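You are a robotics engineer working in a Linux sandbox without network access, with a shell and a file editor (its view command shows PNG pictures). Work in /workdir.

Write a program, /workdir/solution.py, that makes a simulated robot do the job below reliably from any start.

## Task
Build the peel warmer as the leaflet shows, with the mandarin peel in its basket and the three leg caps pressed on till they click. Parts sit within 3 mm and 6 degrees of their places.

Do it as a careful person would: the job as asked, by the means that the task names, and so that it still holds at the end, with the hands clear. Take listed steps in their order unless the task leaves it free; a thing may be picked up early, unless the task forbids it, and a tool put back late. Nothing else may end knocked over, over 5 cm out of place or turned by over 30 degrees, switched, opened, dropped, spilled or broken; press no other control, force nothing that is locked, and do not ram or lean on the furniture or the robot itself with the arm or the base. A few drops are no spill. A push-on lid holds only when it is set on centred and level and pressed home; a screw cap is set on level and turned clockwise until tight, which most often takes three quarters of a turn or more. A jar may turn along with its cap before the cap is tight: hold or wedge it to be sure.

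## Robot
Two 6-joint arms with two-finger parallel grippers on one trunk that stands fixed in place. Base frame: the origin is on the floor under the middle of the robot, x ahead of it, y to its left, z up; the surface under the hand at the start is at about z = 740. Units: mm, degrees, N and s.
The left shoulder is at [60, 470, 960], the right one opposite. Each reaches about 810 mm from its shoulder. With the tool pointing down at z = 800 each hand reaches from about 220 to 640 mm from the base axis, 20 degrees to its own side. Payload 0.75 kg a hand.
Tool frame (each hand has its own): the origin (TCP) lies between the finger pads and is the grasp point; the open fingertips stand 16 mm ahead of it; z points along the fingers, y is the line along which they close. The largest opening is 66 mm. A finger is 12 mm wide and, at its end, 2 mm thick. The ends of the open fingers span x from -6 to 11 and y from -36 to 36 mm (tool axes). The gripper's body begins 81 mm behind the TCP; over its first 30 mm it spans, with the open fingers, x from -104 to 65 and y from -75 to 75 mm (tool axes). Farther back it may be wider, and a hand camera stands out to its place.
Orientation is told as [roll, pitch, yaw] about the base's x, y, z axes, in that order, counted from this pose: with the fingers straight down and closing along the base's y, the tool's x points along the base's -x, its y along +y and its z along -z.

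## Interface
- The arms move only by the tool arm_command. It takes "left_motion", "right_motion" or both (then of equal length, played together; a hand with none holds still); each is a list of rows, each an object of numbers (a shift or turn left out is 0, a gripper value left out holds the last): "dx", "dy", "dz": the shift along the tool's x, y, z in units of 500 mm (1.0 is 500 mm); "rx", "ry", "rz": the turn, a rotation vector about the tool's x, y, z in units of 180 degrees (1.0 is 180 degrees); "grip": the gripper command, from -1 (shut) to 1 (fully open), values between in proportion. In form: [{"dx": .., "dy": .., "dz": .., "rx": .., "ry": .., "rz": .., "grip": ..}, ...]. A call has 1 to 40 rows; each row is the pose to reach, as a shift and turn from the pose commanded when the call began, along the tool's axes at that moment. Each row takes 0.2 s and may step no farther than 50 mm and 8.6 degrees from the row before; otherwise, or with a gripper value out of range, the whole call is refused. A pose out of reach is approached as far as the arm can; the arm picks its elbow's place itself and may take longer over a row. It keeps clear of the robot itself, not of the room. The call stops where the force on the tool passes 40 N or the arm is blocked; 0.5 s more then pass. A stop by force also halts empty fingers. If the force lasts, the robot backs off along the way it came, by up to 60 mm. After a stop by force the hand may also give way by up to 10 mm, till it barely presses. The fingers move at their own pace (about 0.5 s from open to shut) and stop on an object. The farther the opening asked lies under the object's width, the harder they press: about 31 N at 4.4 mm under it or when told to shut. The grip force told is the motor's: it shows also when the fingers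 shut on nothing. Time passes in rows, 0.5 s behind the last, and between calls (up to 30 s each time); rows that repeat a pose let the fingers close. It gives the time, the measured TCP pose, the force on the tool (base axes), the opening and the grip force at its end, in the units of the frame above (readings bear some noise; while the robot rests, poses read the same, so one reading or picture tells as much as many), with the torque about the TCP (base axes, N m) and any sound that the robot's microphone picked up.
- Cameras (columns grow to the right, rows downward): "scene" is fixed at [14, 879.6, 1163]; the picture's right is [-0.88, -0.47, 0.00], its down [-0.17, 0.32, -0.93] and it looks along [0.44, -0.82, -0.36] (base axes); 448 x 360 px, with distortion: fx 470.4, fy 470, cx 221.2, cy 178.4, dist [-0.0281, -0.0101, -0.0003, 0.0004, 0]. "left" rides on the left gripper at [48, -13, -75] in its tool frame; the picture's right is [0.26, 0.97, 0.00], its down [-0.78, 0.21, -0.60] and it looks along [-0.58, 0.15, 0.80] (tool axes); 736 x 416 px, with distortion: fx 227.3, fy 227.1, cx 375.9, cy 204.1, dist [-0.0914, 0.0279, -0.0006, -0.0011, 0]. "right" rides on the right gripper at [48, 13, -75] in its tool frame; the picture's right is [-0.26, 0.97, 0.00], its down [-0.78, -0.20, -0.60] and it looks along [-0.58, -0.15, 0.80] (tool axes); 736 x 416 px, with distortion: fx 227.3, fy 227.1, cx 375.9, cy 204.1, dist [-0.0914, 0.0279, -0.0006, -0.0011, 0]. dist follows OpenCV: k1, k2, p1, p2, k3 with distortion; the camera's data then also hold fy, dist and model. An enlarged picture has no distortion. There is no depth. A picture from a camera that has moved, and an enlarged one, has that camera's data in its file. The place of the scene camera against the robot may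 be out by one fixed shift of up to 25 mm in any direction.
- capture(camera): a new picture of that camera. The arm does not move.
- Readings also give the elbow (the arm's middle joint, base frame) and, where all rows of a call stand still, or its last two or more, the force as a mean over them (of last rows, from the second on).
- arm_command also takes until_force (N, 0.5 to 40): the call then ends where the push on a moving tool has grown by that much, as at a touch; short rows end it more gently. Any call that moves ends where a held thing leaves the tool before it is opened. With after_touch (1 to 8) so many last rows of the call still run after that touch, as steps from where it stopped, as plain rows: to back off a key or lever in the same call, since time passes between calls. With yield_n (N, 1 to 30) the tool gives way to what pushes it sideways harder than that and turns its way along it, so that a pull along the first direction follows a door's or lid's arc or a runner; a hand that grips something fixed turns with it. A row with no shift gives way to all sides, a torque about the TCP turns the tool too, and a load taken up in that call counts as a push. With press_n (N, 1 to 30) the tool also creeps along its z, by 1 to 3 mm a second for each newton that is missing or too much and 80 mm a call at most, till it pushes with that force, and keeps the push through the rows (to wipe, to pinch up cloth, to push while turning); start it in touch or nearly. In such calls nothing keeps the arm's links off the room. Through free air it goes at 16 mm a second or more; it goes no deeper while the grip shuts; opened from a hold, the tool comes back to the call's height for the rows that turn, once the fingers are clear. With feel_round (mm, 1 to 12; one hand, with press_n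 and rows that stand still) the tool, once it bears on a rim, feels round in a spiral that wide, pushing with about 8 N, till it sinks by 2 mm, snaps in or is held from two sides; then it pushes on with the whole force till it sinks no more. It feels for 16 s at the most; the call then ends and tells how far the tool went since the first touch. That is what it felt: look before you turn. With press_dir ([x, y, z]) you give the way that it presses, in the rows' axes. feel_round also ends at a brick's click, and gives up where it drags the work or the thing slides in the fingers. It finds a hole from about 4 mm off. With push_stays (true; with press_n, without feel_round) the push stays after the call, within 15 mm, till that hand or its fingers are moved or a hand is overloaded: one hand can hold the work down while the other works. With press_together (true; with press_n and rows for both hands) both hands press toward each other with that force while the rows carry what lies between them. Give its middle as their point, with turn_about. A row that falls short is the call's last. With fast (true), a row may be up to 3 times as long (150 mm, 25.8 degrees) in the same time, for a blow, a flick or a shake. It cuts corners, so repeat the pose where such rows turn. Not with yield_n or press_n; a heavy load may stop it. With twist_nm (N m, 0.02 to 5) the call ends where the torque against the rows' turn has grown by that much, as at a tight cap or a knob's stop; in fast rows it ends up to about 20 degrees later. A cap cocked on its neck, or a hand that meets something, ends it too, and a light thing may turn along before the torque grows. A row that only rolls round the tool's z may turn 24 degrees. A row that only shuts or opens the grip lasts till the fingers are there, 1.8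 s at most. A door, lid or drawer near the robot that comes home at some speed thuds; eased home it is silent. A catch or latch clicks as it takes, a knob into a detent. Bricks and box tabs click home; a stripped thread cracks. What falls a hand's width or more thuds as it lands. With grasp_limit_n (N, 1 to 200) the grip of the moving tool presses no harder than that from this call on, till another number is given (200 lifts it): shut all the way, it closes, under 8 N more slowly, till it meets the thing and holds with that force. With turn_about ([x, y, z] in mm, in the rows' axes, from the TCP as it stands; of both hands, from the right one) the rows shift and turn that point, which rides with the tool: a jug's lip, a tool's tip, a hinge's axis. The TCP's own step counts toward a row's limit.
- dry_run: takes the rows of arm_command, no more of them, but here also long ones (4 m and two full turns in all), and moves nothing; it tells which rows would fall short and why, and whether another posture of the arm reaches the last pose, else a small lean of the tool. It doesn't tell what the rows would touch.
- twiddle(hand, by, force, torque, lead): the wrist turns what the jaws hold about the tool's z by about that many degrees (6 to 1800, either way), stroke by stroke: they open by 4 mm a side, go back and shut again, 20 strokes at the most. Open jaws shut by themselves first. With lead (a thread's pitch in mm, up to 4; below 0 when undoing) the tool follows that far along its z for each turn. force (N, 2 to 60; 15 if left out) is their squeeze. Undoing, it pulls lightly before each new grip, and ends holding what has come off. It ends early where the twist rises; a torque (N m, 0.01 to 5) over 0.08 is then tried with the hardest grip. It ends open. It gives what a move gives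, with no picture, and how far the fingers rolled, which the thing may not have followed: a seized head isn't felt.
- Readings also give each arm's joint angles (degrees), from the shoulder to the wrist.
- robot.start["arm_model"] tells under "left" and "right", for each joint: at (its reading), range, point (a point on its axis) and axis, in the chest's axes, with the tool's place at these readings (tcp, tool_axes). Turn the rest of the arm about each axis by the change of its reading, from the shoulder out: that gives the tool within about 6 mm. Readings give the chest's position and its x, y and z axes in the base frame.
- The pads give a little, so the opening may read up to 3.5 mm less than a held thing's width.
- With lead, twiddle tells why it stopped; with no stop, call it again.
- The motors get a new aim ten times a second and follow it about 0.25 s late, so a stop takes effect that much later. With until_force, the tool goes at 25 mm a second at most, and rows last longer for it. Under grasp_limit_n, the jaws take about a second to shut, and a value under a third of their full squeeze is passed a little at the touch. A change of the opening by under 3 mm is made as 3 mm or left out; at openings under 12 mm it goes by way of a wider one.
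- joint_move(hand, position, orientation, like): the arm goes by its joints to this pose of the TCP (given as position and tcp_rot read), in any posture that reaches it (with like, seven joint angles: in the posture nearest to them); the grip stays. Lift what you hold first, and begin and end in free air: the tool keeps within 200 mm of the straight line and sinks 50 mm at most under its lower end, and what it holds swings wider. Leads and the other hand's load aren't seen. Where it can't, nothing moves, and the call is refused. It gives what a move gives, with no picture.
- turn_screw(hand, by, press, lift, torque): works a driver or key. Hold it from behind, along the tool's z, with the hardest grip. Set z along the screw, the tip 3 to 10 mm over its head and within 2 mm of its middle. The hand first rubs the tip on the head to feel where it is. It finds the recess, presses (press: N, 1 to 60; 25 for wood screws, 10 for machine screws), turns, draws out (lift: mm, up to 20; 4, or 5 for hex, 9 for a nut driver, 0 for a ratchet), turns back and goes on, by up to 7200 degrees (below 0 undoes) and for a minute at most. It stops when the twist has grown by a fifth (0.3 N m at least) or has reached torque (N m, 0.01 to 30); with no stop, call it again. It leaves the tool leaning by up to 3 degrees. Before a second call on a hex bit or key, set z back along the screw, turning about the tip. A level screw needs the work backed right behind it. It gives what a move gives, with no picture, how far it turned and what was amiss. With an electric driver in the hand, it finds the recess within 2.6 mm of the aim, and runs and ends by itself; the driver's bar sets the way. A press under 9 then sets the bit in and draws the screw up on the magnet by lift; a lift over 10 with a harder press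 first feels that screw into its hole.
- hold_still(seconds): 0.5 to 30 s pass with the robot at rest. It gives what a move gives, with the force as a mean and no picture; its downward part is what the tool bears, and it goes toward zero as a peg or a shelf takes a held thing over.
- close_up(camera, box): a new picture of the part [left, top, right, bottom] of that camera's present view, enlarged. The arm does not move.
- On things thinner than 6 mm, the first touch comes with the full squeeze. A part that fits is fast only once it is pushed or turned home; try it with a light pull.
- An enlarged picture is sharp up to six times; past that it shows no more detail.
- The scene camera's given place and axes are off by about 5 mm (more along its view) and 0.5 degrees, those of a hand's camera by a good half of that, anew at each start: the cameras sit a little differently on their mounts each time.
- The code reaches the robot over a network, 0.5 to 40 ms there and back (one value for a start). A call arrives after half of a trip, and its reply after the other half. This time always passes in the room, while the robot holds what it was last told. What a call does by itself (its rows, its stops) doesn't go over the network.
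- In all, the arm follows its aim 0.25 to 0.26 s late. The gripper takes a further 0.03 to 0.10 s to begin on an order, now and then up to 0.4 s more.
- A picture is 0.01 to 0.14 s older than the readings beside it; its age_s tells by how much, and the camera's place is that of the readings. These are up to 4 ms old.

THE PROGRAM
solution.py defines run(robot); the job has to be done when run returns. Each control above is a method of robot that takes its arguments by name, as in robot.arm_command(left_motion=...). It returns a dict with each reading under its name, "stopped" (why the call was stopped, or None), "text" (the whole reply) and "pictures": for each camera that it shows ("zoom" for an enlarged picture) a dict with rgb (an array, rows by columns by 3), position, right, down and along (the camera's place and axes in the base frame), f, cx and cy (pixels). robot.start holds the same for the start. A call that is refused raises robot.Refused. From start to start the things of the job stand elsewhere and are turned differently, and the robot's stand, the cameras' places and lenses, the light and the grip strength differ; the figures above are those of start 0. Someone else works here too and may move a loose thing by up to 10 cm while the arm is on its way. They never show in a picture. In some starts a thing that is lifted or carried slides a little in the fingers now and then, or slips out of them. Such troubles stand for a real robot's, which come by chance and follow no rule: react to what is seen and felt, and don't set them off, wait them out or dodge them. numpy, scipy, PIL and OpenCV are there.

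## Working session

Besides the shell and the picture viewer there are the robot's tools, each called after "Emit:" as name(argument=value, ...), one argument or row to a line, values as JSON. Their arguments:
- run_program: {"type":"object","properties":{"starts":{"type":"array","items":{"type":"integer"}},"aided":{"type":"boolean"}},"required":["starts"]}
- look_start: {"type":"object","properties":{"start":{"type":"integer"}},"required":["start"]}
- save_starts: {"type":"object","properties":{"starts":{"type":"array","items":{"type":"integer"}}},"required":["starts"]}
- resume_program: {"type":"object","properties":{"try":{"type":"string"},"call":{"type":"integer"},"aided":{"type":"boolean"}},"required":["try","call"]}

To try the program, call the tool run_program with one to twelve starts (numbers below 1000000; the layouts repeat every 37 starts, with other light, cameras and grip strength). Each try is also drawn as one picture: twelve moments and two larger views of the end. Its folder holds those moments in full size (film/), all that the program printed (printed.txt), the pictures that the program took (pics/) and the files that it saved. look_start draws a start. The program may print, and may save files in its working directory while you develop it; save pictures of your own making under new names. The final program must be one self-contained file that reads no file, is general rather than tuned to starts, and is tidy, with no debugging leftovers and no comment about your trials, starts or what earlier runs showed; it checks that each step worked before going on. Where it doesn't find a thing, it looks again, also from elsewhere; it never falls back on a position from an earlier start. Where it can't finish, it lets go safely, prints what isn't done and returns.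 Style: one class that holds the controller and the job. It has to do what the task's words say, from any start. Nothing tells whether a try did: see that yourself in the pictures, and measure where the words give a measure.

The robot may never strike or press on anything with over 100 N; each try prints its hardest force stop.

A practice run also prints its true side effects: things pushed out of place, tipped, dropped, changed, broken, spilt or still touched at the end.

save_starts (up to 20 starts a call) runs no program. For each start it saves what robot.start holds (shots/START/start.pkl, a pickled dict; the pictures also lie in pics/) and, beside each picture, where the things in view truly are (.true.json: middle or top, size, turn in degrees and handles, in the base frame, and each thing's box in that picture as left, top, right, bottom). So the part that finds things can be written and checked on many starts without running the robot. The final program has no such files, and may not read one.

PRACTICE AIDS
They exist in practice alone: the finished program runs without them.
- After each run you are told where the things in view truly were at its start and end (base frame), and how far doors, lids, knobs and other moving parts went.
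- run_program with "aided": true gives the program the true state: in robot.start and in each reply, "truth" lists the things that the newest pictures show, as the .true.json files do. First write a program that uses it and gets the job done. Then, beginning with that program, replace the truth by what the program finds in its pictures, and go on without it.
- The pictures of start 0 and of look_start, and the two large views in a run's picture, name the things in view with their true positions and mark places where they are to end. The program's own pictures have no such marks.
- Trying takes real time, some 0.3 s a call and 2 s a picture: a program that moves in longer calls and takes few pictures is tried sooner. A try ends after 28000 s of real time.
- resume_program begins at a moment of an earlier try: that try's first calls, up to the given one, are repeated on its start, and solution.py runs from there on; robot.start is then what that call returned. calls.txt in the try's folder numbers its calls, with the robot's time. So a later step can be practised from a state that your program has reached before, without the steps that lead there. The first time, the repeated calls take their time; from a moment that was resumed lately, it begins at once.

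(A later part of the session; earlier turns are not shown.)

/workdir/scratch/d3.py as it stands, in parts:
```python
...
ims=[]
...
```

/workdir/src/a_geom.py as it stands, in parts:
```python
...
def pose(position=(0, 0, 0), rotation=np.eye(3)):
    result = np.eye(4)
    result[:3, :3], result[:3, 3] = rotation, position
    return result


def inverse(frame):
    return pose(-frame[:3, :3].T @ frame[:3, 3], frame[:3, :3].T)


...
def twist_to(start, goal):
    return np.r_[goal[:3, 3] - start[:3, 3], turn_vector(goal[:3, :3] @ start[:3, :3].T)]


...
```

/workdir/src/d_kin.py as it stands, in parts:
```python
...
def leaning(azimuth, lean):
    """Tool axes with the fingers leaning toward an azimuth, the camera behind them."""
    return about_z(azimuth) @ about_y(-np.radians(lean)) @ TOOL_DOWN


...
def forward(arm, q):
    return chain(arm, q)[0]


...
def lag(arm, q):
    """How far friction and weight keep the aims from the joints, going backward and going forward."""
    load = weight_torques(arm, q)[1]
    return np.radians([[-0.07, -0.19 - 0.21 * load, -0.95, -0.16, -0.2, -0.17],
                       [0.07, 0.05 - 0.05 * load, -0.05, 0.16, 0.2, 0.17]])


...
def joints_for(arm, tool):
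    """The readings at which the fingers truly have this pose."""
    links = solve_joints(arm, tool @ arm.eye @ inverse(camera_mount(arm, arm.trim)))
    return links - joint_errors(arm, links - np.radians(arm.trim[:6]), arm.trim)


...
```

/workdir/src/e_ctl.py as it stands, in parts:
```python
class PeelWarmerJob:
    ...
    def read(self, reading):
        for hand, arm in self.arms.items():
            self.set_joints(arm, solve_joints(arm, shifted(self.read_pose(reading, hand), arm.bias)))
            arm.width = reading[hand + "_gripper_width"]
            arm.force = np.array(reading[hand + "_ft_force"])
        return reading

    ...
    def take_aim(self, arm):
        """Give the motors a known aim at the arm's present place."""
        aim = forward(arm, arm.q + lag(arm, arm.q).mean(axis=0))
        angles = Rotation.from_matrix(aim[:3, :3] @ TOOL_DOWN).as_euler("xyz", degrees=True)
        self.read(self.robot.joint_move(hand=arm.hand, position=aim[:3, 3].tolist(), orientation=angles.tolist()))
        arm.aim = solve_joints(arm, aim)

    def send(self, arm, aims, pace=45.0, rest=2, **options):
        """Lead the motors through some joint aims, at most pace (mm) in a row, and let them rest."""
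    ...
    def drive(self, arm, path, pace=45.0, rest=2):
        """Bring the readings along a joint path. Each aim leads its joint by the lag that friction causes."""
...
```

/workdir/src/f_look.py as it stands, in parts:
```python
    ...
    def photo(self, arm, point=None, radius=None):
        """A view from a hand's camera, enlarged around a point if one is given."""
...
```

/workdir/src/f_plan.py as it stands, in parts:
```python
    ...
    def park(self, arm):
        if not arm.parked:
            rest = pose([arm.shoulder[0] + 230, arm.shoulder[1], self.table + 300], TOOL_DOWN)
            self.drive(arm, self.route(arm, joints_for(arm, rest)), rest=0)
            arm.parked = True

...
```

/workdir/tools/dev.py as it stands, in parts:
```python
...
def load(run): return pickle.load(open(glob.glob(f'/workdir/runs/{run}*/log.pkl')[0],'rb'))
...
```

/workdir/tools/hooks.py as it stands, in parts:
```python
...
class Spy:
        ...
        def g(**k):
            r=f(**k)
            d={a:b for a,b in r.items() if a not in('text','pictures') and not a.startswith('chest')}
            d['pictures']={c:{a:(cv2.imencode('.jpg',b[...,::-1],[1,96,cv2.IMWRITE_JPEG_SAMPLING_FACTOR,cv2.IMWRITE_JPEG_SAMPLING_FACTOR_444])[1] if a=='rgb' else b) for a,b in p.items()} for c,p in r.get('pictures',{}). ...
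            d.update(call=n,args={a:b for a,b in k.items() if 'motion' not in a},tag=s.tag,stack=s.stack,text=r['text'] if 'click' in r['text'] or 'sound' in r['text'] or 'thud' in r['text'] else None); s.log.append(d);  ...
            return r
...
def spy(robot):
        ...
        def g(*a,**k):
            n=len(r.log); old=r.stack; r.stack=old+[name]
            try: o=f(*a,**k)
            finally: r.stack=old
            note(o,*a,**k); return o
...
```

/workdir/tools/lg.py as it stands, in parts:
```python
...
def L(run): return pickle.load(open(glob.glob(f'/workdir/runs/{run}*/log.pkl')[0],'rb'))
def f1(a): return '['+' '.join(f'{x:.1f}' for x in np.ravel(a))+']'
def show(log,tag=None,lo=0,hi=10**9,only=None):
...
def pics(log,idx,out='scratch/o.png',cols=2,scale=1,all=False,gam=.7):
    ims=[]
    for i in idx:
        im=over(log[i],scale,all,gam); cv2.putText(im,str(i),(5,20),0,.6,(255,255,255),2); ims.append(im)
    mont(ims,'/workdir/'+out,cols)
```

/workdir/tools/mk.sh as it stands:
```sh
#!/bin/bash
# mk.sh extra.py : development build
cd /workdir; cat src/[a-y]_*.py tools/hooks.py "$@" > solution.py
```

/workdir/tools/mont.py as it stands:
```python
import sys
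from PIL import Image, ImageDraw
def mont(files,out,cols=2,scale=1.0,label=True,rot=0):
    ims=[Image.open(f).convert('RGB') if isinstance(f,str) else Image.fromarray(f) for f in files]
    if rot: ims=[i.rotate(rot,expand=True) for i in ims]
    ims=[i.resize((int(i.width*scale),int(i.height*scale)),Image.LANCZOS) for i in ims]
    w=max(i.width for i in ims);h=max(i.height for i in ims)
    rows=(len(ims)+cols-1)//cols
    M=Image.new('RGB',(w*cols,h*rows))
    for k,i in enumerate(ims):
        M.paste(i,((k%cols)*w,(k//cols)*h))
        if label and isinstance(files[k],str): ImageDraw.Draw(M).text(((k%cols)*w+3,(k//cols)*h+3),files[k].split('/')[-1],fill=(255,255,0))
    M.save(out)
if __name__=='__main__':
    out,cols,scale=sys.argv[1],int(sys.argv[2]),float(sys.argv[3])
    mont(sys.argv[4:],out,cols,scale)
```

```bash
cd /workdir && python3 -c "
exec(open('tools/lg.py').read())
log=L('019_start22'); 
show(log,'ring',only='put_on'); show(log,'cap',only='put_on')
idx=[i for i,d in enumerate(log) if 'track' in d and d['tag'][:3] in('rin','cap') and 'put_on' in d['stack']]
pics(log,idx[-7:-5]+idx[-4:],cols=2)
" | cut -c1-170
```

```text
457 517 arm_c put_on/travel at[429.7 -7.6 909.5] w10.9 F[-10.3 9.8 -2.6]
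458 0 close put_on/track ring True [476.1 5.0 901.9] ax[0.8 -0.7] f0.63 n255 grip[0.2 48.0 18.2] gax[-19.5 -0.2 -53.9]
459 0 close put_on/track base True [475.9 5.4 739.9] ax[0.0 -0.2] f0.62 n167
460 519 arm_c put_on/slide at[430.2 -6.7 890.4] w10.9 F[10.4 -11.8 -1.9]
461 0 close put_on/track ring True [476.3 6.4 883.2] ax[0.4 -0.3] f0.62 n255 grip[0.3 48.0 18.2] gax[-19.5 -0.2 -53.9]
462 0 close put_on/track base True [475.4 5.3 740.0] ax[0.1 -0.3] f0.64 n167
463 520 arm_c put_on/settle/steer miss[1.4 2.0 -2.1] tz880.0 F[11.7 -13.1 -3.0]
464 521 arm_c put_on/settle/steer miss[-1.4 -0.0 -2.1] tz880.0 F[6.4 -7.8 -4.7]
465 522 arm_c put_on/settle/steer miss[-1.4 -0.1 0.0] tz880.0 F[7.9 -8.8 -4.6]
466 522 arm_c put_on/settle/steer miss[1.1 0.3 1.5] tz880.0 F[10.6 -11.2 -3.1]
467 524 arm_c put_on/settle/steer miss[-0.2 -1.2 2.1] tz880.0 F[4.0 -5.2 -4.7]
468 524 arm_c put_on/settle/steer miss[-0.8 -1.1 -0.7] tz880.0 F[10.6 -12.1 -2.9]
469 0 close put_on/track ring True [474.9 4.0 879.3] ax[-0.3 0.3] f0.62 n254 grip[0.3 48.0 18.3] gax[-19.5 -0.2 -53.9]
470 0 close put_on/track base True [475.5 5.4 740.1] ax[0.1 -0.3] f0.66 n165
471 526 arm_c put_on/settle/steer miss[-1.2 -0.4 1.5] tz875.1 F[9.5 -10.8 -3.9]
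472 526 arm_c put_on/settle/steer miss[0.2 0.4 1.7] tz875.1 F[6.4 -8.7 -3.0]
473 527 arm_c put_on/settle/steer miss[0.2 0.9 -1.9] tz872.6 F[10.5 -12.6 -2.8]
474 528 arm_c put_on/settle/steer miss[0.2 0.9 -1.8] tz872.6 F[8.3 -11.0 -3.3]
475 529 arm_c put_on/settle/steer miss[-1.4 1.1 -1.6] tz872.6 F[3.6 -4.3 -4.7]
476 530 arm_c put_on/settle/steer miss[0.5 -0.9 -0.5] tz872.6 F[9.8 -12.3 -3.4]
477 531 arm_c put_on/settle/steer miss[-0.4 1.3 -0.3] tz872.6 F[4.8 -4.3 -5.2]
478 532 arm_c put_on/settle/steer miss[-0.8 0.2 -0.1] tz872.6 F[5.0 -5.6 -4.1]
479 533 arm_c put_on/lower/steer miss[1.4 -1.6 2.8] tz869.5 F[9.9 -11.7 -3.0]
480 534 arm_c put_on/lower/steer miss[-0.2 3.5 -4.6] tz872.3 F[4.2 -5.0 0.2] push2.0
481 535 arm_c put_on/lower/steer miss[-0.2 -0.0 3.1] tz864.8 F[0.0 1.6 0.5]
482 536 arm_c put_on/lower/steer miss[-1.5 1.9 -3.8] tz867.9 F[-2.3 3.1 -1.1] push2.0
483 537 arm_c put_on/lower/steer miss[-1.6 1.3 -2.1] tz861.1 F[-5.0 6.0 -1.1]
484 538 arm_c put_on/lower/steer miss[1.4 -2.2 4.0] tz856.0 F[0.7 -0.1 1.2]
485 539 arm_c put_on/lower/steer miss[-2.0 2.7 -7.4] tz860.0 F[-4.7 5.2 -0.8] push2.0
486 540 arm_c put_on/let_go at[427.6 -5.6 859.5] w10.9 F[-3.7 3.9 -0.1]
487 541 arm_c put_on/let_go at[428.1 -6.0 859.5] w17.9 F[2.3 -1.6 1.7]
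488 542 arm_c put_on/let_go/steer miss[1.3 -0.1 0.7] tz864.2 F[-7.6 8.0 -1.9]
489 545 arm_c put_on/let_go/slide at[421.9 13.9 915.3] w17.9 F[8.1 -9.4 -0.7]
513 577 arm_c put_on/travel at[537.3 2.5 914.0] w16.9 F[-10.0 -10.8 -0.9]
514 0 close put_on/track cap True [538.3 2.7 904.8] ax[-0.3 0.7] f0.61 n130 grip[4.1 -0.2 19.4] gax[-28.9 0.1 -49.5]
515 0 close put_on/track base False [475.8 5.2 740.0] ax[0.2 -0.3] f0.82 n19
516 0 close put_on/track leg False [536.7 6.8 751.0] ax[1.1 -1.0] f0.24 n42
```

View /workdir/scratch/o.png

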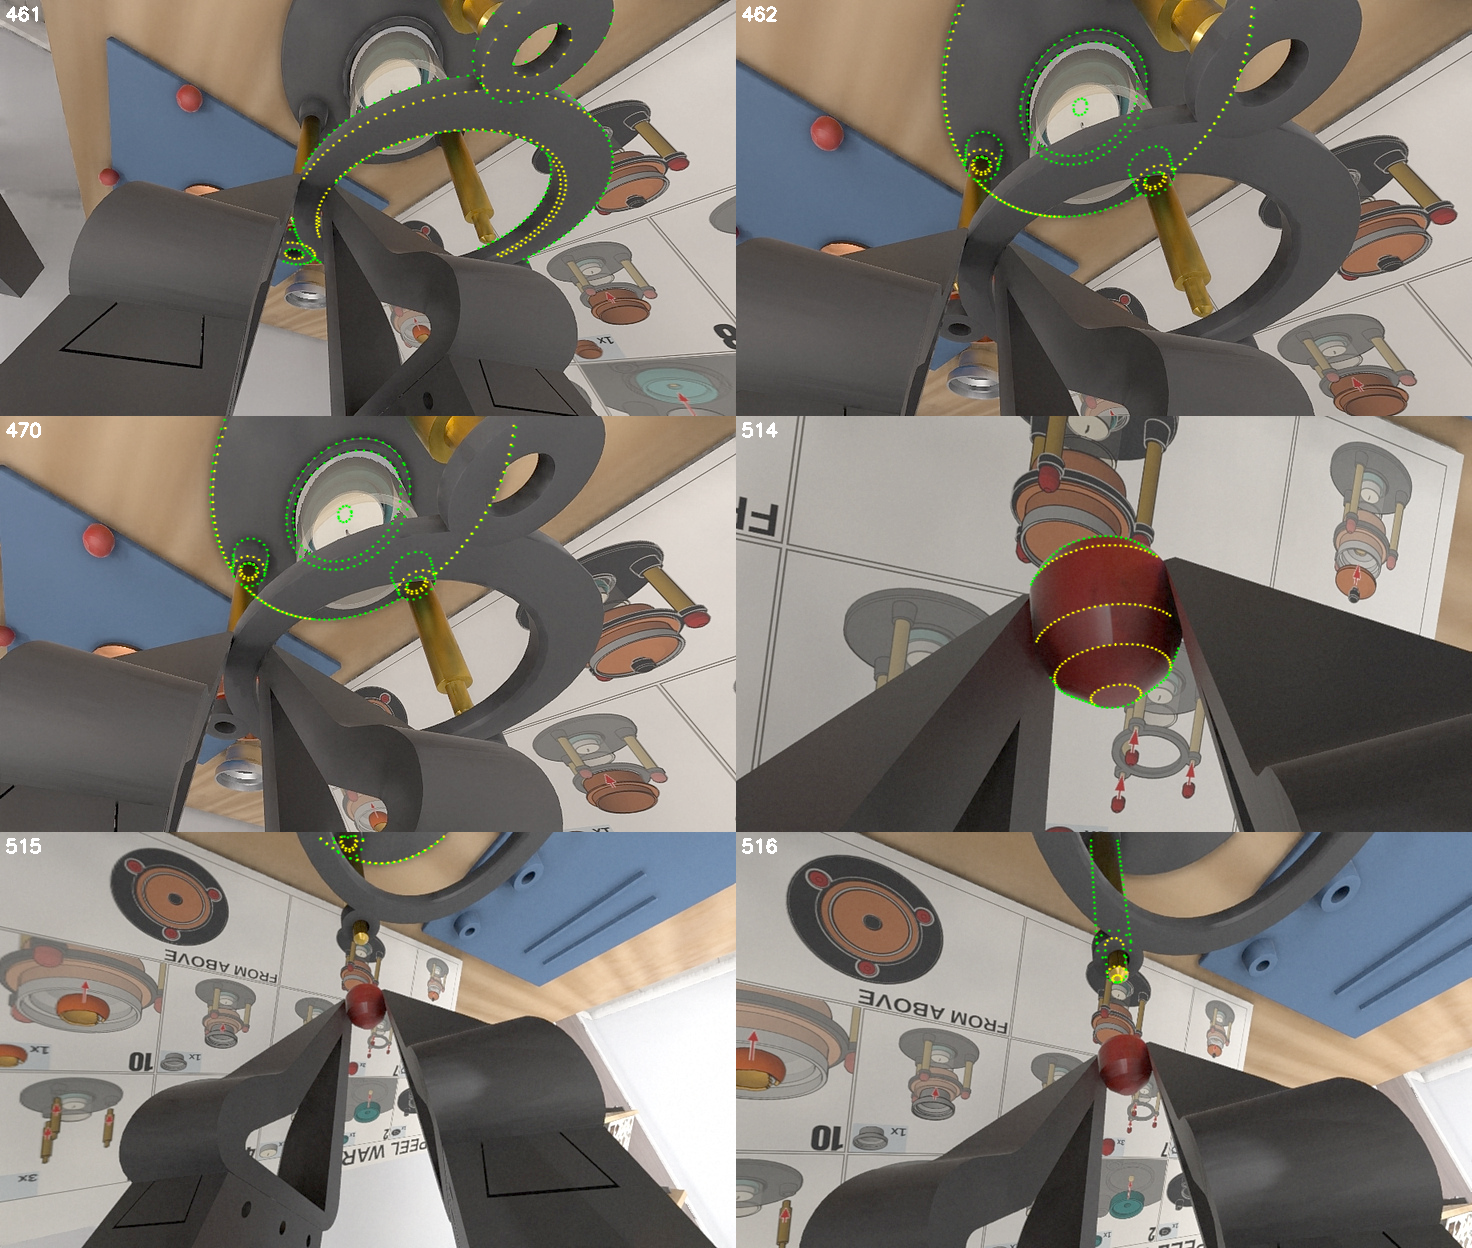

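```bash
cd /workdir && cat >> tools/lg.py <<'E'
def joints(log,idx):
    for i in idx:
        d=log[i]
        if 'aims' not in d: continue
        D=np.degrees; a0=d['aims'][0]; g=lambda a:' '.join(f'{x:5.2f}' for x in D(a)[1:5])
        print(i,'da',g(d['aim']-a0),'|dq',g(d['q']-d['q0']),'|e',g(d['aim']-d['q']), f1(d['steer'][0]) if 'steer' in d else '')
E
python3 -c "
exec(open('tools/lg.py').read())
log=L('019_start22'); 
joints(log,range(457,488)); print(np.degrees(log[470]['q']))
"
```

```text
457 da  7.84 -35.42 -32.68 15.93 |dq  6.66 -35.98 -32.49 16.77 |e -0.99 -0.43 -0.17 -0.61 
460 da -1.65  4.34  0.38 -4.24 |dq -0.06  3.90 -0.03 -4.52 |e -2.64  0.11  0.24 -0.44 
463 da -0.08  0.90  0.00 -1.31 |dq -0.05  1.23 -0.01 -1.60 |e -2.64 -0.25  0.21 -0.21 [1.4 2.0 -2.1]
464 da -0.17  0.00  0.00 -0.07 |dq -0.08  0.14 -0.00 -0.07 |e -2.74 -0.39  0.21 -0.21 [-1.4 -0.0 -2.1]
465 da -0.15  0.00  0.28 -0.19 |dq -0.17 -0.05  0.13  0.06 |e -2.72 -0.34  0.36 -0.47 [-1.4 -0.1 0.0]
466 da  0.00  0.06  0.29 -0.28 |dq -0.05 -0.06  0.55 -0.30 |e -2.66 -0.22  0.10 -0.44 [1.1 0.3 1.5]
467 da  0.00  0.24 -0.55 -0.09 |dq -0.10  0.09 -0.51 -0.00 |e -2.57 -0.07  0.06 -0.53 [-0.2 -1.2 2.1]
468 da  0.00  0.32 -0.23 -0.20 |dq  0.00  0.53 -0.16 -0.61 |e -2.57 -0.28 -0.01 -0.12 [-0.8 -1.1 -0.7]
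471 da  0.00  0.82 -0.20 -0.93 |dq -0.07  0.68 -0.10 -0.71 |e -2.55 -0.01 -0.22 -0.51 [-1.2 -0.4 1.5]
472 da  0.00  0.29 -0.12 -0.38 |dq -0.01  0.00 -0.03  0.04 |e -2.53  0.27 -0.31 -0.93 [0.2 0.4 1.7]
473 da  0.00  0.78 -0.23 -1.03 |dq -0.02  1.34 -0.31 -1.67 |e -2.51 -0.29 -0.23 -0.29 [0.2 0.9 -1.9]
474 da -0.11  0.00 -0.18  0.00 |dq -0.09  0.17 -0.06 -0.17 |e -2.53 -0.46 -0.35 -0.12 [0.2 0.9 -1.8]
475 da -0.10  0.00 -0.19  0.00 |dq  0.00 -0.19 -0.35  0.66 |e -2.64 -0.27 -0.19 -0.79 [-1.4 1.1 -1.6]
476 da -0.03  0.00  0.00 -0.44 |dq -0.04  0.10 -0.08 -0.92 |e -2.63 -0.37 -0.11 -0.31 [0.5 -0.9 -0.5]
477 da -0.04  0.00  0.36  0.64 |dq -0.11  0.02  0.35  0.62 |e -2.55 -0.39 -0.10 -0.29 [-0.4 1.3 -0.3]
478 da  0.00  0.00 -0.38 -0.52 |dq -0.02  0.05 -0.40 -0.21 |e -2.53 -0.43 -0.07 -0.60 [-0.8 0.2 -0.1]
479 da  0.00  0.64  0.00 -0.79 |dq -0.04  0.36 -0.04 -1.06 |e -2.49 -0.16 -0.03 -0.33 [1.4 -1.6 2.8]
480 da  1.50  0.19  0.90  0.61 |dq  0.00  0.68  0.74 -0.01 |e -1.00 -0.65  0.12  0.29 [-0.2 3.5 -4.6]
481 da  0.33  0.00  0.00 -0.61 |dq  0.11 -0.20 -0.04 -0.00 |e -0.78 -0.45  0.16 -0.31 [-0.2 -0.0 3.1]
482 da  0.29  0.19 -0.24  0.30 |dq  0.25  0.11  0.05  0.27 |e -0.73 -0.37 -0.12 -0.29 [-1.5 1.9 -3.8]
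483 da  0.35  0.00 -0.15 -0.80 |dq  0.46  0.03 -0.24 -0.08 |e -0.84 -0.40 -0.03 -1.01 [-1.6 1.3 -2.1]
484 da  0.37  0.00  0.00 -0.66 |dq  0.07  0.01 -0.31 -1.28 |e -0.54 -0.41  0.28 -0.38 [1.4 -2.2 4.0]
485 da  0.28  0.19  0.61  0.54 |dq  0.49  0.21  0.51  0.51 |e -0.76 -0.44  0.38 -0.36 [-2.0 2.7 -7.4]
486 da  0.00  0.00 -0.22  0.16 |dq  0.00  0.02  0.04 -0.03 |e -0.76 -0.45  0.12 -0.17 
487 da  0.00  0.00  0.00  0.00 |dq  0.05 -0.07 -0.02 -0.08 |e -0.81 -0.38  0.14 -0.09 
[-49.49  53.22  47.92  -9.81  60.2   23.19]
```

```bash
cd /workdir && cat > scratch/x9.py <<'E'
def run(robot):
    r,j=spy(robot); rng=np.random.default_rng(0); out=[]
    arm=j.arms['left']
    for a in j.arms.values(): j.take_aim(a)
    j.park(j.arms['right'])
    A=np.radians([0.2,1.1,0.7,0.45,0.55,0.45])
    pats={'none':[0],'a6':[1,-.85,.7,-.55,.4,-.2],'b12':[1,1,-.85,-.85,.7,.7,-.55,-.55,.4,.4,-.2,-.2],
      'c12':[1.8*(-1)**k*(1-k/12) for k in range(12)],'d6':[2*x for x in [1,-.85,.7,-.55,.4,-.2]],'e20':[1.3*(-1)**k*(1-k/20) for k in range(20)]}
    for P,az,lean in (((476,0,960),-45,20),((330,300,950),-30,20)):
        j.drive(arm,[joints_for(arm,pose(P,leaning(az,lean)))]); j.photo(arm)
        q0=arm.q+lag(arm,arm.q).mean(0)
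        for name,pat in pats.items():
            for k in range(24):
                aim=q0+np.radians(rng.uniform(-.6,.6,6))
                j.send(arm,[aim+A*x for x in pat]+[aim],pace=45,rest=1); out.append((P,name,aim,arm.q))
        for sgn in (1,-1,1,-1):
            for k in range(24):
                aim=arm.aim+sgn*np.radians([.15,.2,-.15,.15,.15,.15]); j.send(arm,[aim],pace=45,rest=1); out.append((P,'ramp',aim,arm.q))
    pickle.dump(out,open('out.pkl','wb'))
E
tools/mk.sh scratch/x9.py
```

```text
(no output)
```

Emit:
run_program(
  starts=[22],
)

```text
start 22: the program ran to its end; ended at 1043 s after 487 calls; force stops 0; side effects: none; picture: runs/020_start22/film.png
truly, at the start (base frame, mm): peel warmer base middle [476.0, 3.0, 755.0], turned -90.0 degrees; tealight holder middle [327.0, 430.0, 754.0], turned -78.0 degrees; tealight middle [294.0, 180.0, 755.0], turned -55.0 degrees; glass chimney middle [343.0, 336.0, 774.0], turned -90.0 degrees; brass leg middle [423.0, 166.0, 807.0], turned -90.0 degrees; brass leg middle [488.0, 166.0, 807.0], turned -90.0 degrees; brass leg middle [553.0, 166.0, 807.0], turned -90.0 degrees; pot ring middle [498.0, 326.0, 759.0], turned -90.0 degrees; copper pot middle [510.0, -158.0, 776.0], turned -90.0 degrees; steeping basket middle [616.0, -326.0, 764.0], turned -37.0 degrees; mandarin peel middle [359.0, -402.0, 758.0], turned 21.0 degrees; copper lid middle [407.0, -230.0, 764.0], turned -90.0 degrees; leg cap middle [436.0, -357.0, 757.0], turned 83.0 degrees; leg cap middle [354.0, -99.0, 757.0], turned 41.0 degrees; leg cap middle [291.0, -250.0, 757.0], turned -123.0 degrees; peel warmer parts board middle [443.0, 281.0, 753.0], turned -90.0 degrees
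truly, at the end (base frame, mm): peel warmer base middle [476.0, 3.0, 755.0], turned -90.0 degrees; tealight holder middle [327.0, 430.0, 754.0], turned -78.0 degrees; tealight middle [294.0, 180.0, 755.0], turned -55.0 degrees; glass chimney middle [343.0, 336.0, 774.0], turned -90.0 degrees; brass leg middle [423.0, 166.0, 807.0], turned -90.0 degrees; brass leg middle [488.0, 166.0, 807.0], turned -90.0 degrees; brass leg middle [553.0, 166.0, 807.0], turned -90.0 degrees; pot ring middle [498.0, 326.0, 759.0], turned -90.0 degrees; copper pot middle [510.0, -158.0, 776.0], turned -90.0 degrees; steeping basket middle [616.0, -326.0, 764.0], turned -37.0 degrees; mandarin peel middle [359.0, -402.0, 758.0], turned 21.0 degrees; copper lid middle [407.0, -230.0, 764.0], turned -90.0 degrees; leg cap middle [354.0, -99.0, 757.0], turned 41.0 degrees; leg cap middle [291.0, -250.0, 757.0], turned -123.0 degrees; peel warmer parts board middle [443.0, 281.0, 753.0], turned -90.0 degrees; peel warmer parts board middle [435.0, -250.0, 744.0], turned -90.0 degrees
```

```bash
cd /workdir && cat >> tools/dev.py <<'E'
def plot(series,w=700,h=260,title=''):
    im=np.full((h,w,3),255,np.uint8); X=np.concatenate([s[0] for s in series]); Y=np.concatenate([s[1] for s in series])
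    x0,x1,y0,y1=X.min(),X.max(),Y.min(),Y.max(); cols=[(200,0,0),(0,130,0),(0,0,220),(200,120,0),(150,0,150),(0,150,150)]
    for k,(x,y) in enumerate(series):
        p=np.c_[30+(np.array(x)-x0)/(x1-x0+1e-9)*(w-40),h-15-(np.array(y)-y0)/(y1-y0+1e-9)*(h-30)].astype(np.int32)
        cv2.polylines(im,[p],False,cols[k%6],1,cv2.LINE_AA)
        for q in p: cv2.circle(im,tuple(map(int,q)),2,cols[k%6],-1)
    cv2.putText(im,f'{title} x {x0:.2f}..{x1:.2f} y {y0:.2f}..{y1:.2f}',(5,12),0,.45,(0,0,0),1); return im
E
python3 -c "
exec(open('tools/lg.py').read())
out=pickle.load(open('runs/020_start22/out.pkl','rb'))
arm=Record(shoulder=np.array([60,470,960.]),links=np.array([308,302,200.])); ims=[]
for P in dict.fromkeys(o[0] for o in out):
    for n in dict.fromkeys(o[1] for o in out):
        A=np.array([o[2:] for o in out if o[0]==P and o[1]==n]); e=np.degrees(A[:,0]-A[:,1])
        if n=='ramp':
            for k in (1,2,4): ims.append(plot([(np.degrees(A[i:i+24,0,k]),e[i:i+24,k]) for i in range(0,96,24)],450,260,f'j{k}'))
            continue
        t=np.array([forward(arm,a)[:3,3]-forward(arm,q)[:3,3] for a,q in A])
        print(P,n,'mean',e.mean(0),'sd',e.std(0),'tcp sd',t.std(0))
mont(ims,'scratch/o.png',3)
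"
```

```text
(476, 0, 960) none mean [-0.04 -1.26 -0.62  0.06  0.03 -0.11] sd [0.13 0.36 0.45 0.19 0.36 0.2 ] tcp sd [1.07 1.19 4.29]
(476, 0, 960) a6 mean [-0.11 -1.41 -0.59  0.03  0.09 -0.12] sd [0.07 0.27 0.32 0.11 0.27 0.09] tcp sd [0.81 0.66 3.21]
(476, 0, 960) b12 mean [-0.13 -1.26 -0.89  0.08  0.28 -0.14] sd [0.06 0.16 0.37 0.11 0.31 0.14] tcp sd [0.56 0.59 2.7 ]
(476, 0, 960) c12 mean [-0.16 -1.26 -0.61  0.13  0.03 -0.13] sd [0.04 0.23 0.37 0.1  0.3  0.13] tcp sd [0.49 0.67 3.12]
(476, 0, 960) d6 mean [-0.14 -1.18 -0.9   0.13  0.22 -0.18] sd [0.05 0.18 0.49 0.09 0.32 0.12] tcp sd [0.83 0.52 2.3 ]
(476, 0, 960) e20 mean [-0.16 -1.29 -0.58  0.06  0.03 -0.18] sd [0.04 0.16 0.38 0.1  0.31 0.12] tcp sd [0.64 0.51 2.77]
(330, 300, 950) none mean [-0.27 -0.66 -0.36  0.19 -0.02 -0.37] sd [0.19 0.33 0.26 0.23 0.21 0.21] tcp sd [1.3  1.41 2.31]
(330, 300, 950) a6 mean [-0.36 -0.69 -0.49  0.21  0.01 -0.44] sd [0.08 0.08 0.17 0.19 0.11 0.29] tcp sd [0.87 0.54 1.04]
(330, 300, 950) b12 mean [-0.39 -0.54 -0.5   0.21  0.11 -0.51] sd [0.09 0.09 0.09 0.18 0.08 0.26] tcp sd [0.47 0.46 0.51]
(330, 300, 950) c12 mean [-0.36 -0.54 -0.48  0.06  0.01 -0.36] sd [0.04 0.09 0.09 0.14 0.09 0.21] tcp sd [0.55 0.38 0.53]
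(330, 300, 950) d6 mean [-0.42 -0.53 -0.41  0.17  0.05 -0.42] sd [0.1  0.1  0.13 0.15 0.12 0.27] tcp sd [0.6  0.43 0.79]
(330, 300, 950) e20 mean [-0.37 -0.55 -0.46  0.11  0.01 -0.36] sd [0.06 0.05 0.11 0.15 0.07 0.22] tcp sd [0.57 0.38 0.7 ]
```

View /workdir/scratch/o.png

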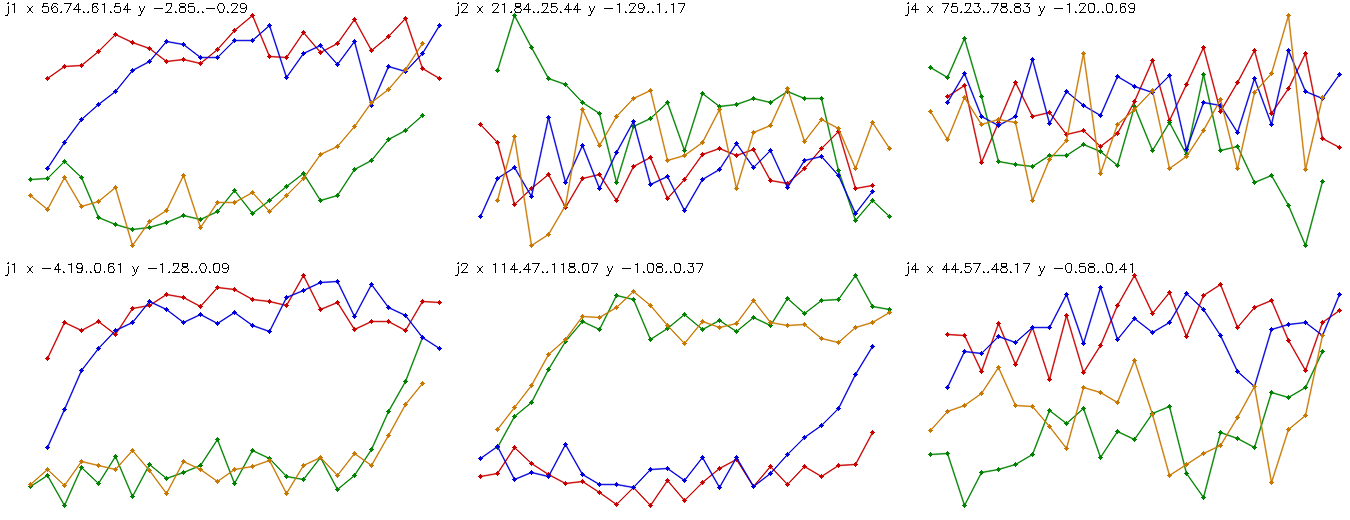

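```bash
cd /workdir && sed -n '10,12p' runs/020_start22/calls.txt | cut -c1-600; python3 -c "
exec(open('tools/lg.py').read())
out=pickle.load(open('runs/020_start22/out.pkl','rb'))
arm=Record(shoulder=np.array([60,470,960.]),links=np.array([308,302,200.])); ims=[]
E=np.array([np.degrees(o[2]-o[3]) for o in out]); 
T=np.array([twist_to(forward(arm,o[3]),forward(arm,o[2])) for o in out]); T[:,3:]*=57.3
n=np.arange(len(E))
for k in (0,3,5): ims.append(plot([(n,E[:,k])],1400,200,f'j{k}'))
ims.append(plot([(n,T[:,5])],1400,200,f'yaw'))
mont(ims,'scratch/o.png',1)
"
```

```text
10 11.6 s arm_command
11 12.7 s arm_command
12 13.8 s arm_command
```

View /workdir/scratch/o.png

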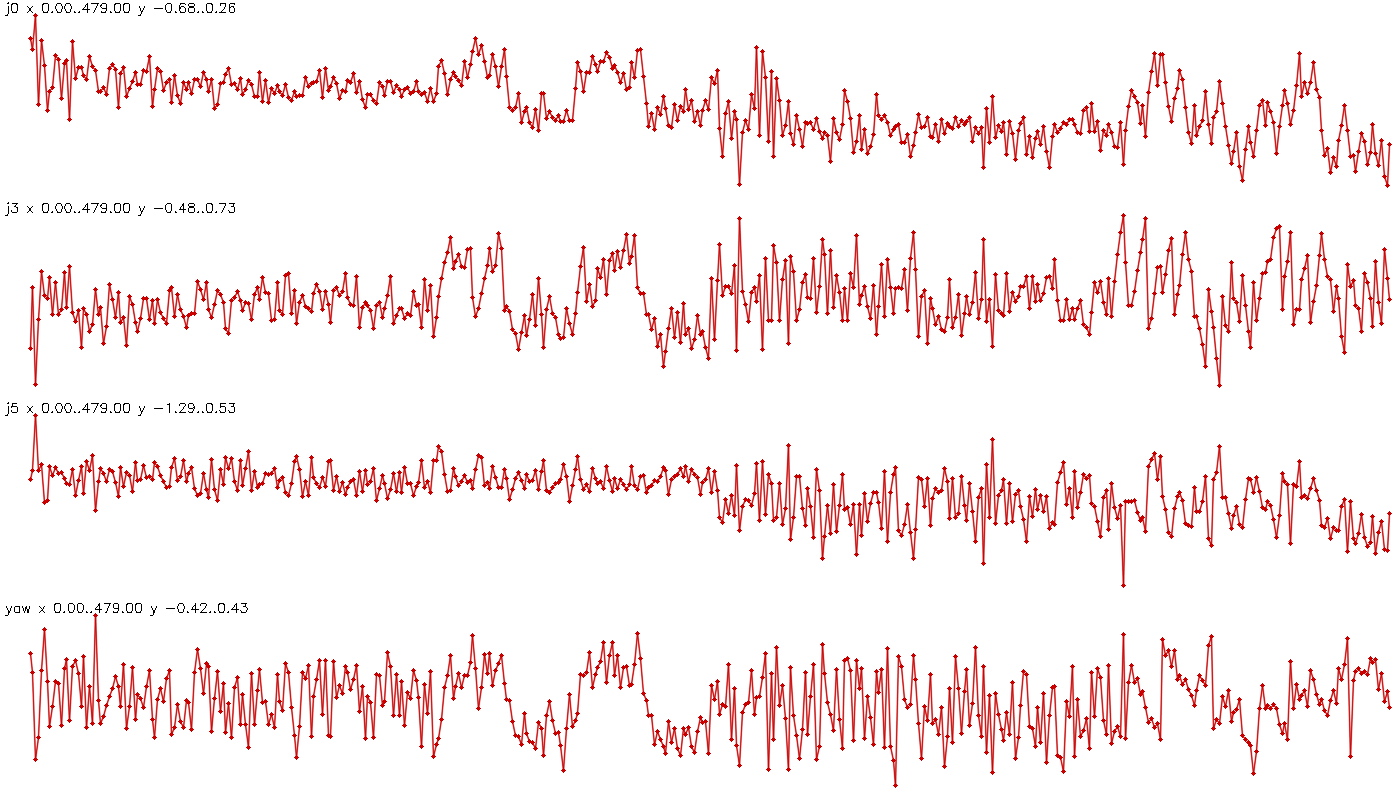

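```bash
cd /workdir && python3 -c "
exec(open('tools/lg.py').read())
out=pickle.load(open('runs/020_start22/out.pkl','rb'))
arm=Record(shoulder=np.array([60,470,960.]),links=np.array([308,302,200.])); ims=[]
for P in dict.fromkeys(o[0] for o in out):
    O=[o for o in out if o[0]==P and o[1] in('b12','c12','e20','d6')]
    E=np.array([np.degrees(o[2]-o[3]) for o in O]); A=np.array([np.degrees(o[2]) for o in O]); A-=A.mean(0)
    T=np.array([twist_to(np.eye(4),inverse(forward(arm,o[3]))@forward(arm,o[2])) for o in O]); T[:,3:]*=57.3
    for k in range(4): E[24*k:24*k+24]-=E[24*k:24*k+24].mean(0); T[24*k:24*k+24]-=T[24*k:24*k+24].mean(0)
    print('sd',E.std(0),T.std(0)); print(np.corrcoef(E.T))
    dA=np.diff(A,axis=0); print('vs step',[round(np.corrcoef(dA[:,k],E[1:,k])[0,1],2) for k in range(6)])
    for k in (3,4,5): ims.append(plot([(np.sort(A[:,k]),E[np.argsort(A[:,k]),k])],450,260,f'j{k}'))
mont(ims,'scratch/o.png',3)
"
```

```text
sd [0.05 0.18 0.4  0.1  0.31 0.13] [1.14 0.64 2.55 0.1  0.24 0.12]
[[ 1.    0.03 -0.17  0.    0.12  0.09]
 [ 0.03  1.   -0.19  0.09  0.07  0.01]
 [-0.17 -0.19  1.    0.1  -0.87 -0.08]
 [ 0.    0.09  0.1   1.   -0.11 -0.53]
 [ 0.12  0.07 -0.87 -0.11  1.    0.11]
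 [ 0.09  0.01 -0.08 -0.53  0.11  1.  ]]
vs step [np.float64(-0.01), np.float64(0.1), np.float64(0.15), np.float64(0.24), np.float64(-0.13), np.float64(-0.11)]
sd [0.08 0.09 0.1  0.15 0.09 0.24] [0.68 0.41 0.5  0.1  0.13 0.16]
[[ 1.   -0.02 -0.09 -0.52  0.1   0.47]
 [-0.02  1.   -0.34  0.08  0.01 -0.05]
 [-0.09 -0.34  1.   -0.09 -0.28 -0.04]
 [-0.52  0.08 -0.09  1.   -0.06 -0.79]
 [ 0.1   0.01 -0.28 -0.06  1.    0.14]
 [ 0.47 -0.05 -0.04 -0.79  0.14  1.  ]]
vs step [np.float64(-0.08), np.float64(-0.16), np.float64(0.39), np.float64(0.19), np.float64(-0.16), np.float64(-0.02)]
```

View /workdir/scratch/o.png

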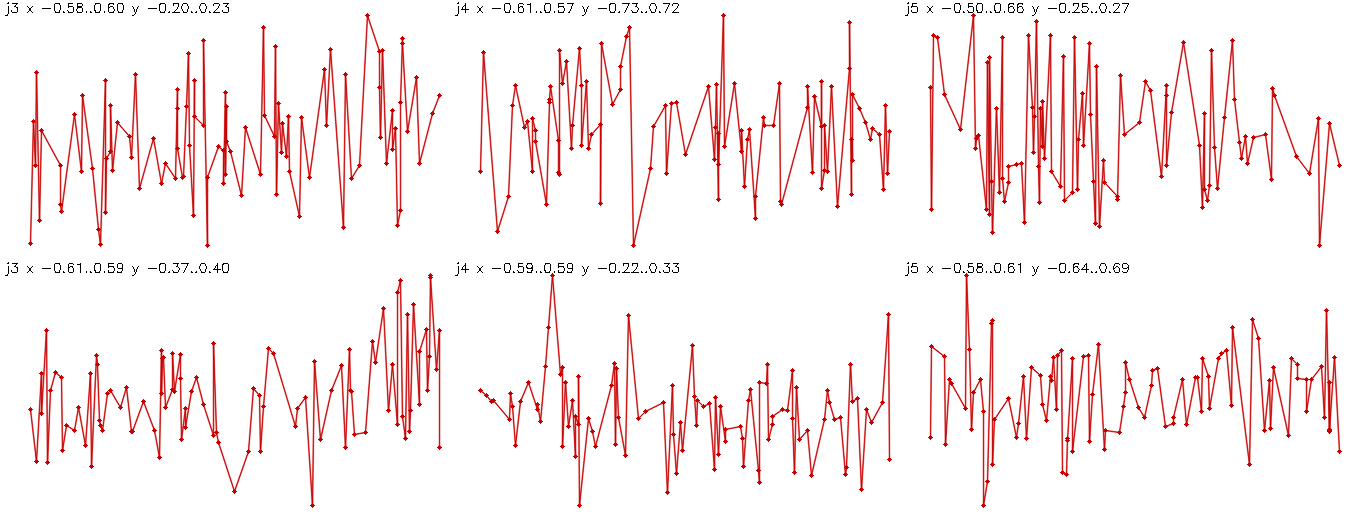

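```bash
cd /workdir && cat > scratch/x9.py <<'E'
def run(robot):
    r,j=spy(robot); rng=np.random.default_rng(0); out=[]
    arm=j.arms['left']; R=np.radians; I=np.eye(6)
    for a in j.arms.values(): j.take_aim(a)
    j.park(j.arms['right'])
    j.drive(arm,[joints_for(arm,pose((460,10,900),leaning(-45,20)))]); j.photo(arm)
    def go(name,aims,rest=1):
        rep=j.send(arm,aims,pace=45,rest=rest); out.append((name,aims[-1],arm.q,rep['left_joint angles']))
    q0=arm.aim
    for k in range(24): go('abwrist',[q0+R(2)*I[4]*(k%2)])
    for k in range(24): go('aball',[q0+R([1,3,-2,1,1,1])*(k%2)])
    for n in (5,4,2):
        go('x',[arm.aim+R(1.5)*I[n]])
        for k in range(30): go('ramp%d'%n,[arm.aim+R(.05)*I[n]])
    for n in (4,2):
        for k in range(30):
            a=arm.aim+R(.05)*I[n]; go('flick%d'%n,[a+R(3)*I[5],a])
    for k in range(10): go('still',[arm.aim])
    pickle.dump(out,open('out.pkl','wb'))
E
tools/mk.sh scratch/x9.py
```

```text
(no output)
```

Emit:
run_program(
  starts=[22],
)

```text
start 22: the program ran to its end; ended at 212 s after 216 calls; force stops 0; side effects: none; picture: runs/021_start22/film.png
truly, at the start (base frame, mm): peel warmer base middle [476.0, 3.0, 755.0], turned -90.0 degrees; tealight holder middle [327.0, 430.0, 754.0], turned -78.0 degrees; tealight middle [294.0, 180.0, 755.0], turned -55.0 degrees; glass chimney middle [343.0, 336.0, 774.0], turned -90.0 degrees; brass leg middle [423.0, 166.0, 807.0], turned -90.0 degrees; brass leg middle [488.0, 166.0, 807.0], turned -90.0 degrees; brass leg middle [553.0, 166.0, 807.0], turned -90.0 degrees; pot ring middle [498.0, 326.0, 759.0], turned -90.0 degrees; copper pot middle [510.0, -158.0, 776.0], turned -90.0 degrees; steeping basket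 middle [616.0, -326.0, 764.0], turned -37.0 degrees; mandarin peel middle [359.0, -402.0, 758.0], turned 21.0 degrees; copper lid middle [407.0, -230.0, 764.0], turned -90.0 degrees; leg cap middle [436.0, -357.0, 757.0], turned 83.0 degrees; leg cap middle [354.0, -99.0, 757.0], turned 41.0 degrees; leg cap middle [291.0, -250.0, 757.0], turned -123.0 degrees; peel warmer parts board middle [443.0, 281.0, 753.0], turned -90.0 degrees
truly, at the end (base frame, mm): peel warmer base middle [476.0, 3.0, 755.0], turned -90.0 degrees; tealight holder middle [327.0, 430.0, 754.0], turned -78.0 degrees; glass chimney middle [343.0, 336.0, 774.0], turned -90.0 degrees; brass leg middle [423.0, 166.0, 807.0], turned -90.0 degrees; brass leg middle [488.0, 166.0, 807.0], turned -90.0 degrees; brass leg middle [553.0, 166.0, 807.0], turned -90.0 degrees; pot ring middle [498.0, 326.0, 759.0], turned -90.0 degrees; copper pot middle [510.0, -158.0, 776.0], turned -90.0 degrees; steeping basket middle [616.0, -326.0, 764.0], turned -37.0 degrees; mandarin peel middle [359.0, -402.0, 758.0], turned 21.0 degrees; copper lid middle [407.0, -230.0, 764.0], turned -90.0 degrees; leg cap middle [436.0, -357.0, 757.0], turned 83.0 degrees; leg cap middle [354.0, -99.0, 757.0], turned 41.0 degrees; leg cap middle [291.0, -250.0, 757.0], turned -123.0 degrees; peel warmer leaflet middle [700.0, 15.0, 873.0], turned -90.0 degrees; peel warmer parts board middle [443.0, 281.0, 753.0], turned -90.0 degrees
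```

```bash
cd /workdir && python3 -c "
exec(open('tools/lg.py').read())
out=pickle.load(open('runs/021_start22/out.pkl','rb')); ims=[]
for n in dict.fromkeys(o[0] for o in out):
    if n=='x': continue
    O=[o for o in out if o[0]==n]; E=np.degrees([o[1]-o[2] for o in O]); E-=E.mean(0); k=np.arange(len(E))
    if n[:2]=='ab': print(n,E[2::2].std(0),E[3::2].std(0)); continue
    print(n,E.std(0)); ims.append(plot([(k,E[:,i]+.4*i) for i in range(6)],450,400,n))
print(np.degrees(out[-1][2]),out[-1][3])
mont(ims,'scratch/o.png',3)
"
```

```text
abwrist [0.01 0.06 0.1  0.15 0.27 0.18] [0.01 0.06 0.06 0.13 0.25 0.17]
aball [0.1  0.2  0.31 0.2  0.17 0.12] [0.05 0.11 0.2  0.09 0.14 0.14]
ramp5 [0.02 0.07 0.1  0.06 0.17 0.18]
ramp4 [0.02 0.03 0.17 0.09 0.23 0.04]
ramp2 [0.02 0.06 0.16 0.05 0.29 0.04]
flick4 [0.01 0.04 0.1  0.03 0.11 0.12]
flick2 [0.01 0.05 0.13 0.04 0.14 0.15]
still [0.01 0.02 0.02 0.05 0.01 0.03]
[-48.5   56.59  49.68   2.95  64.75  -1.06] [48.6, 45.4, 0.0, 60.8, -2.9, 64.9, 1.1]
```

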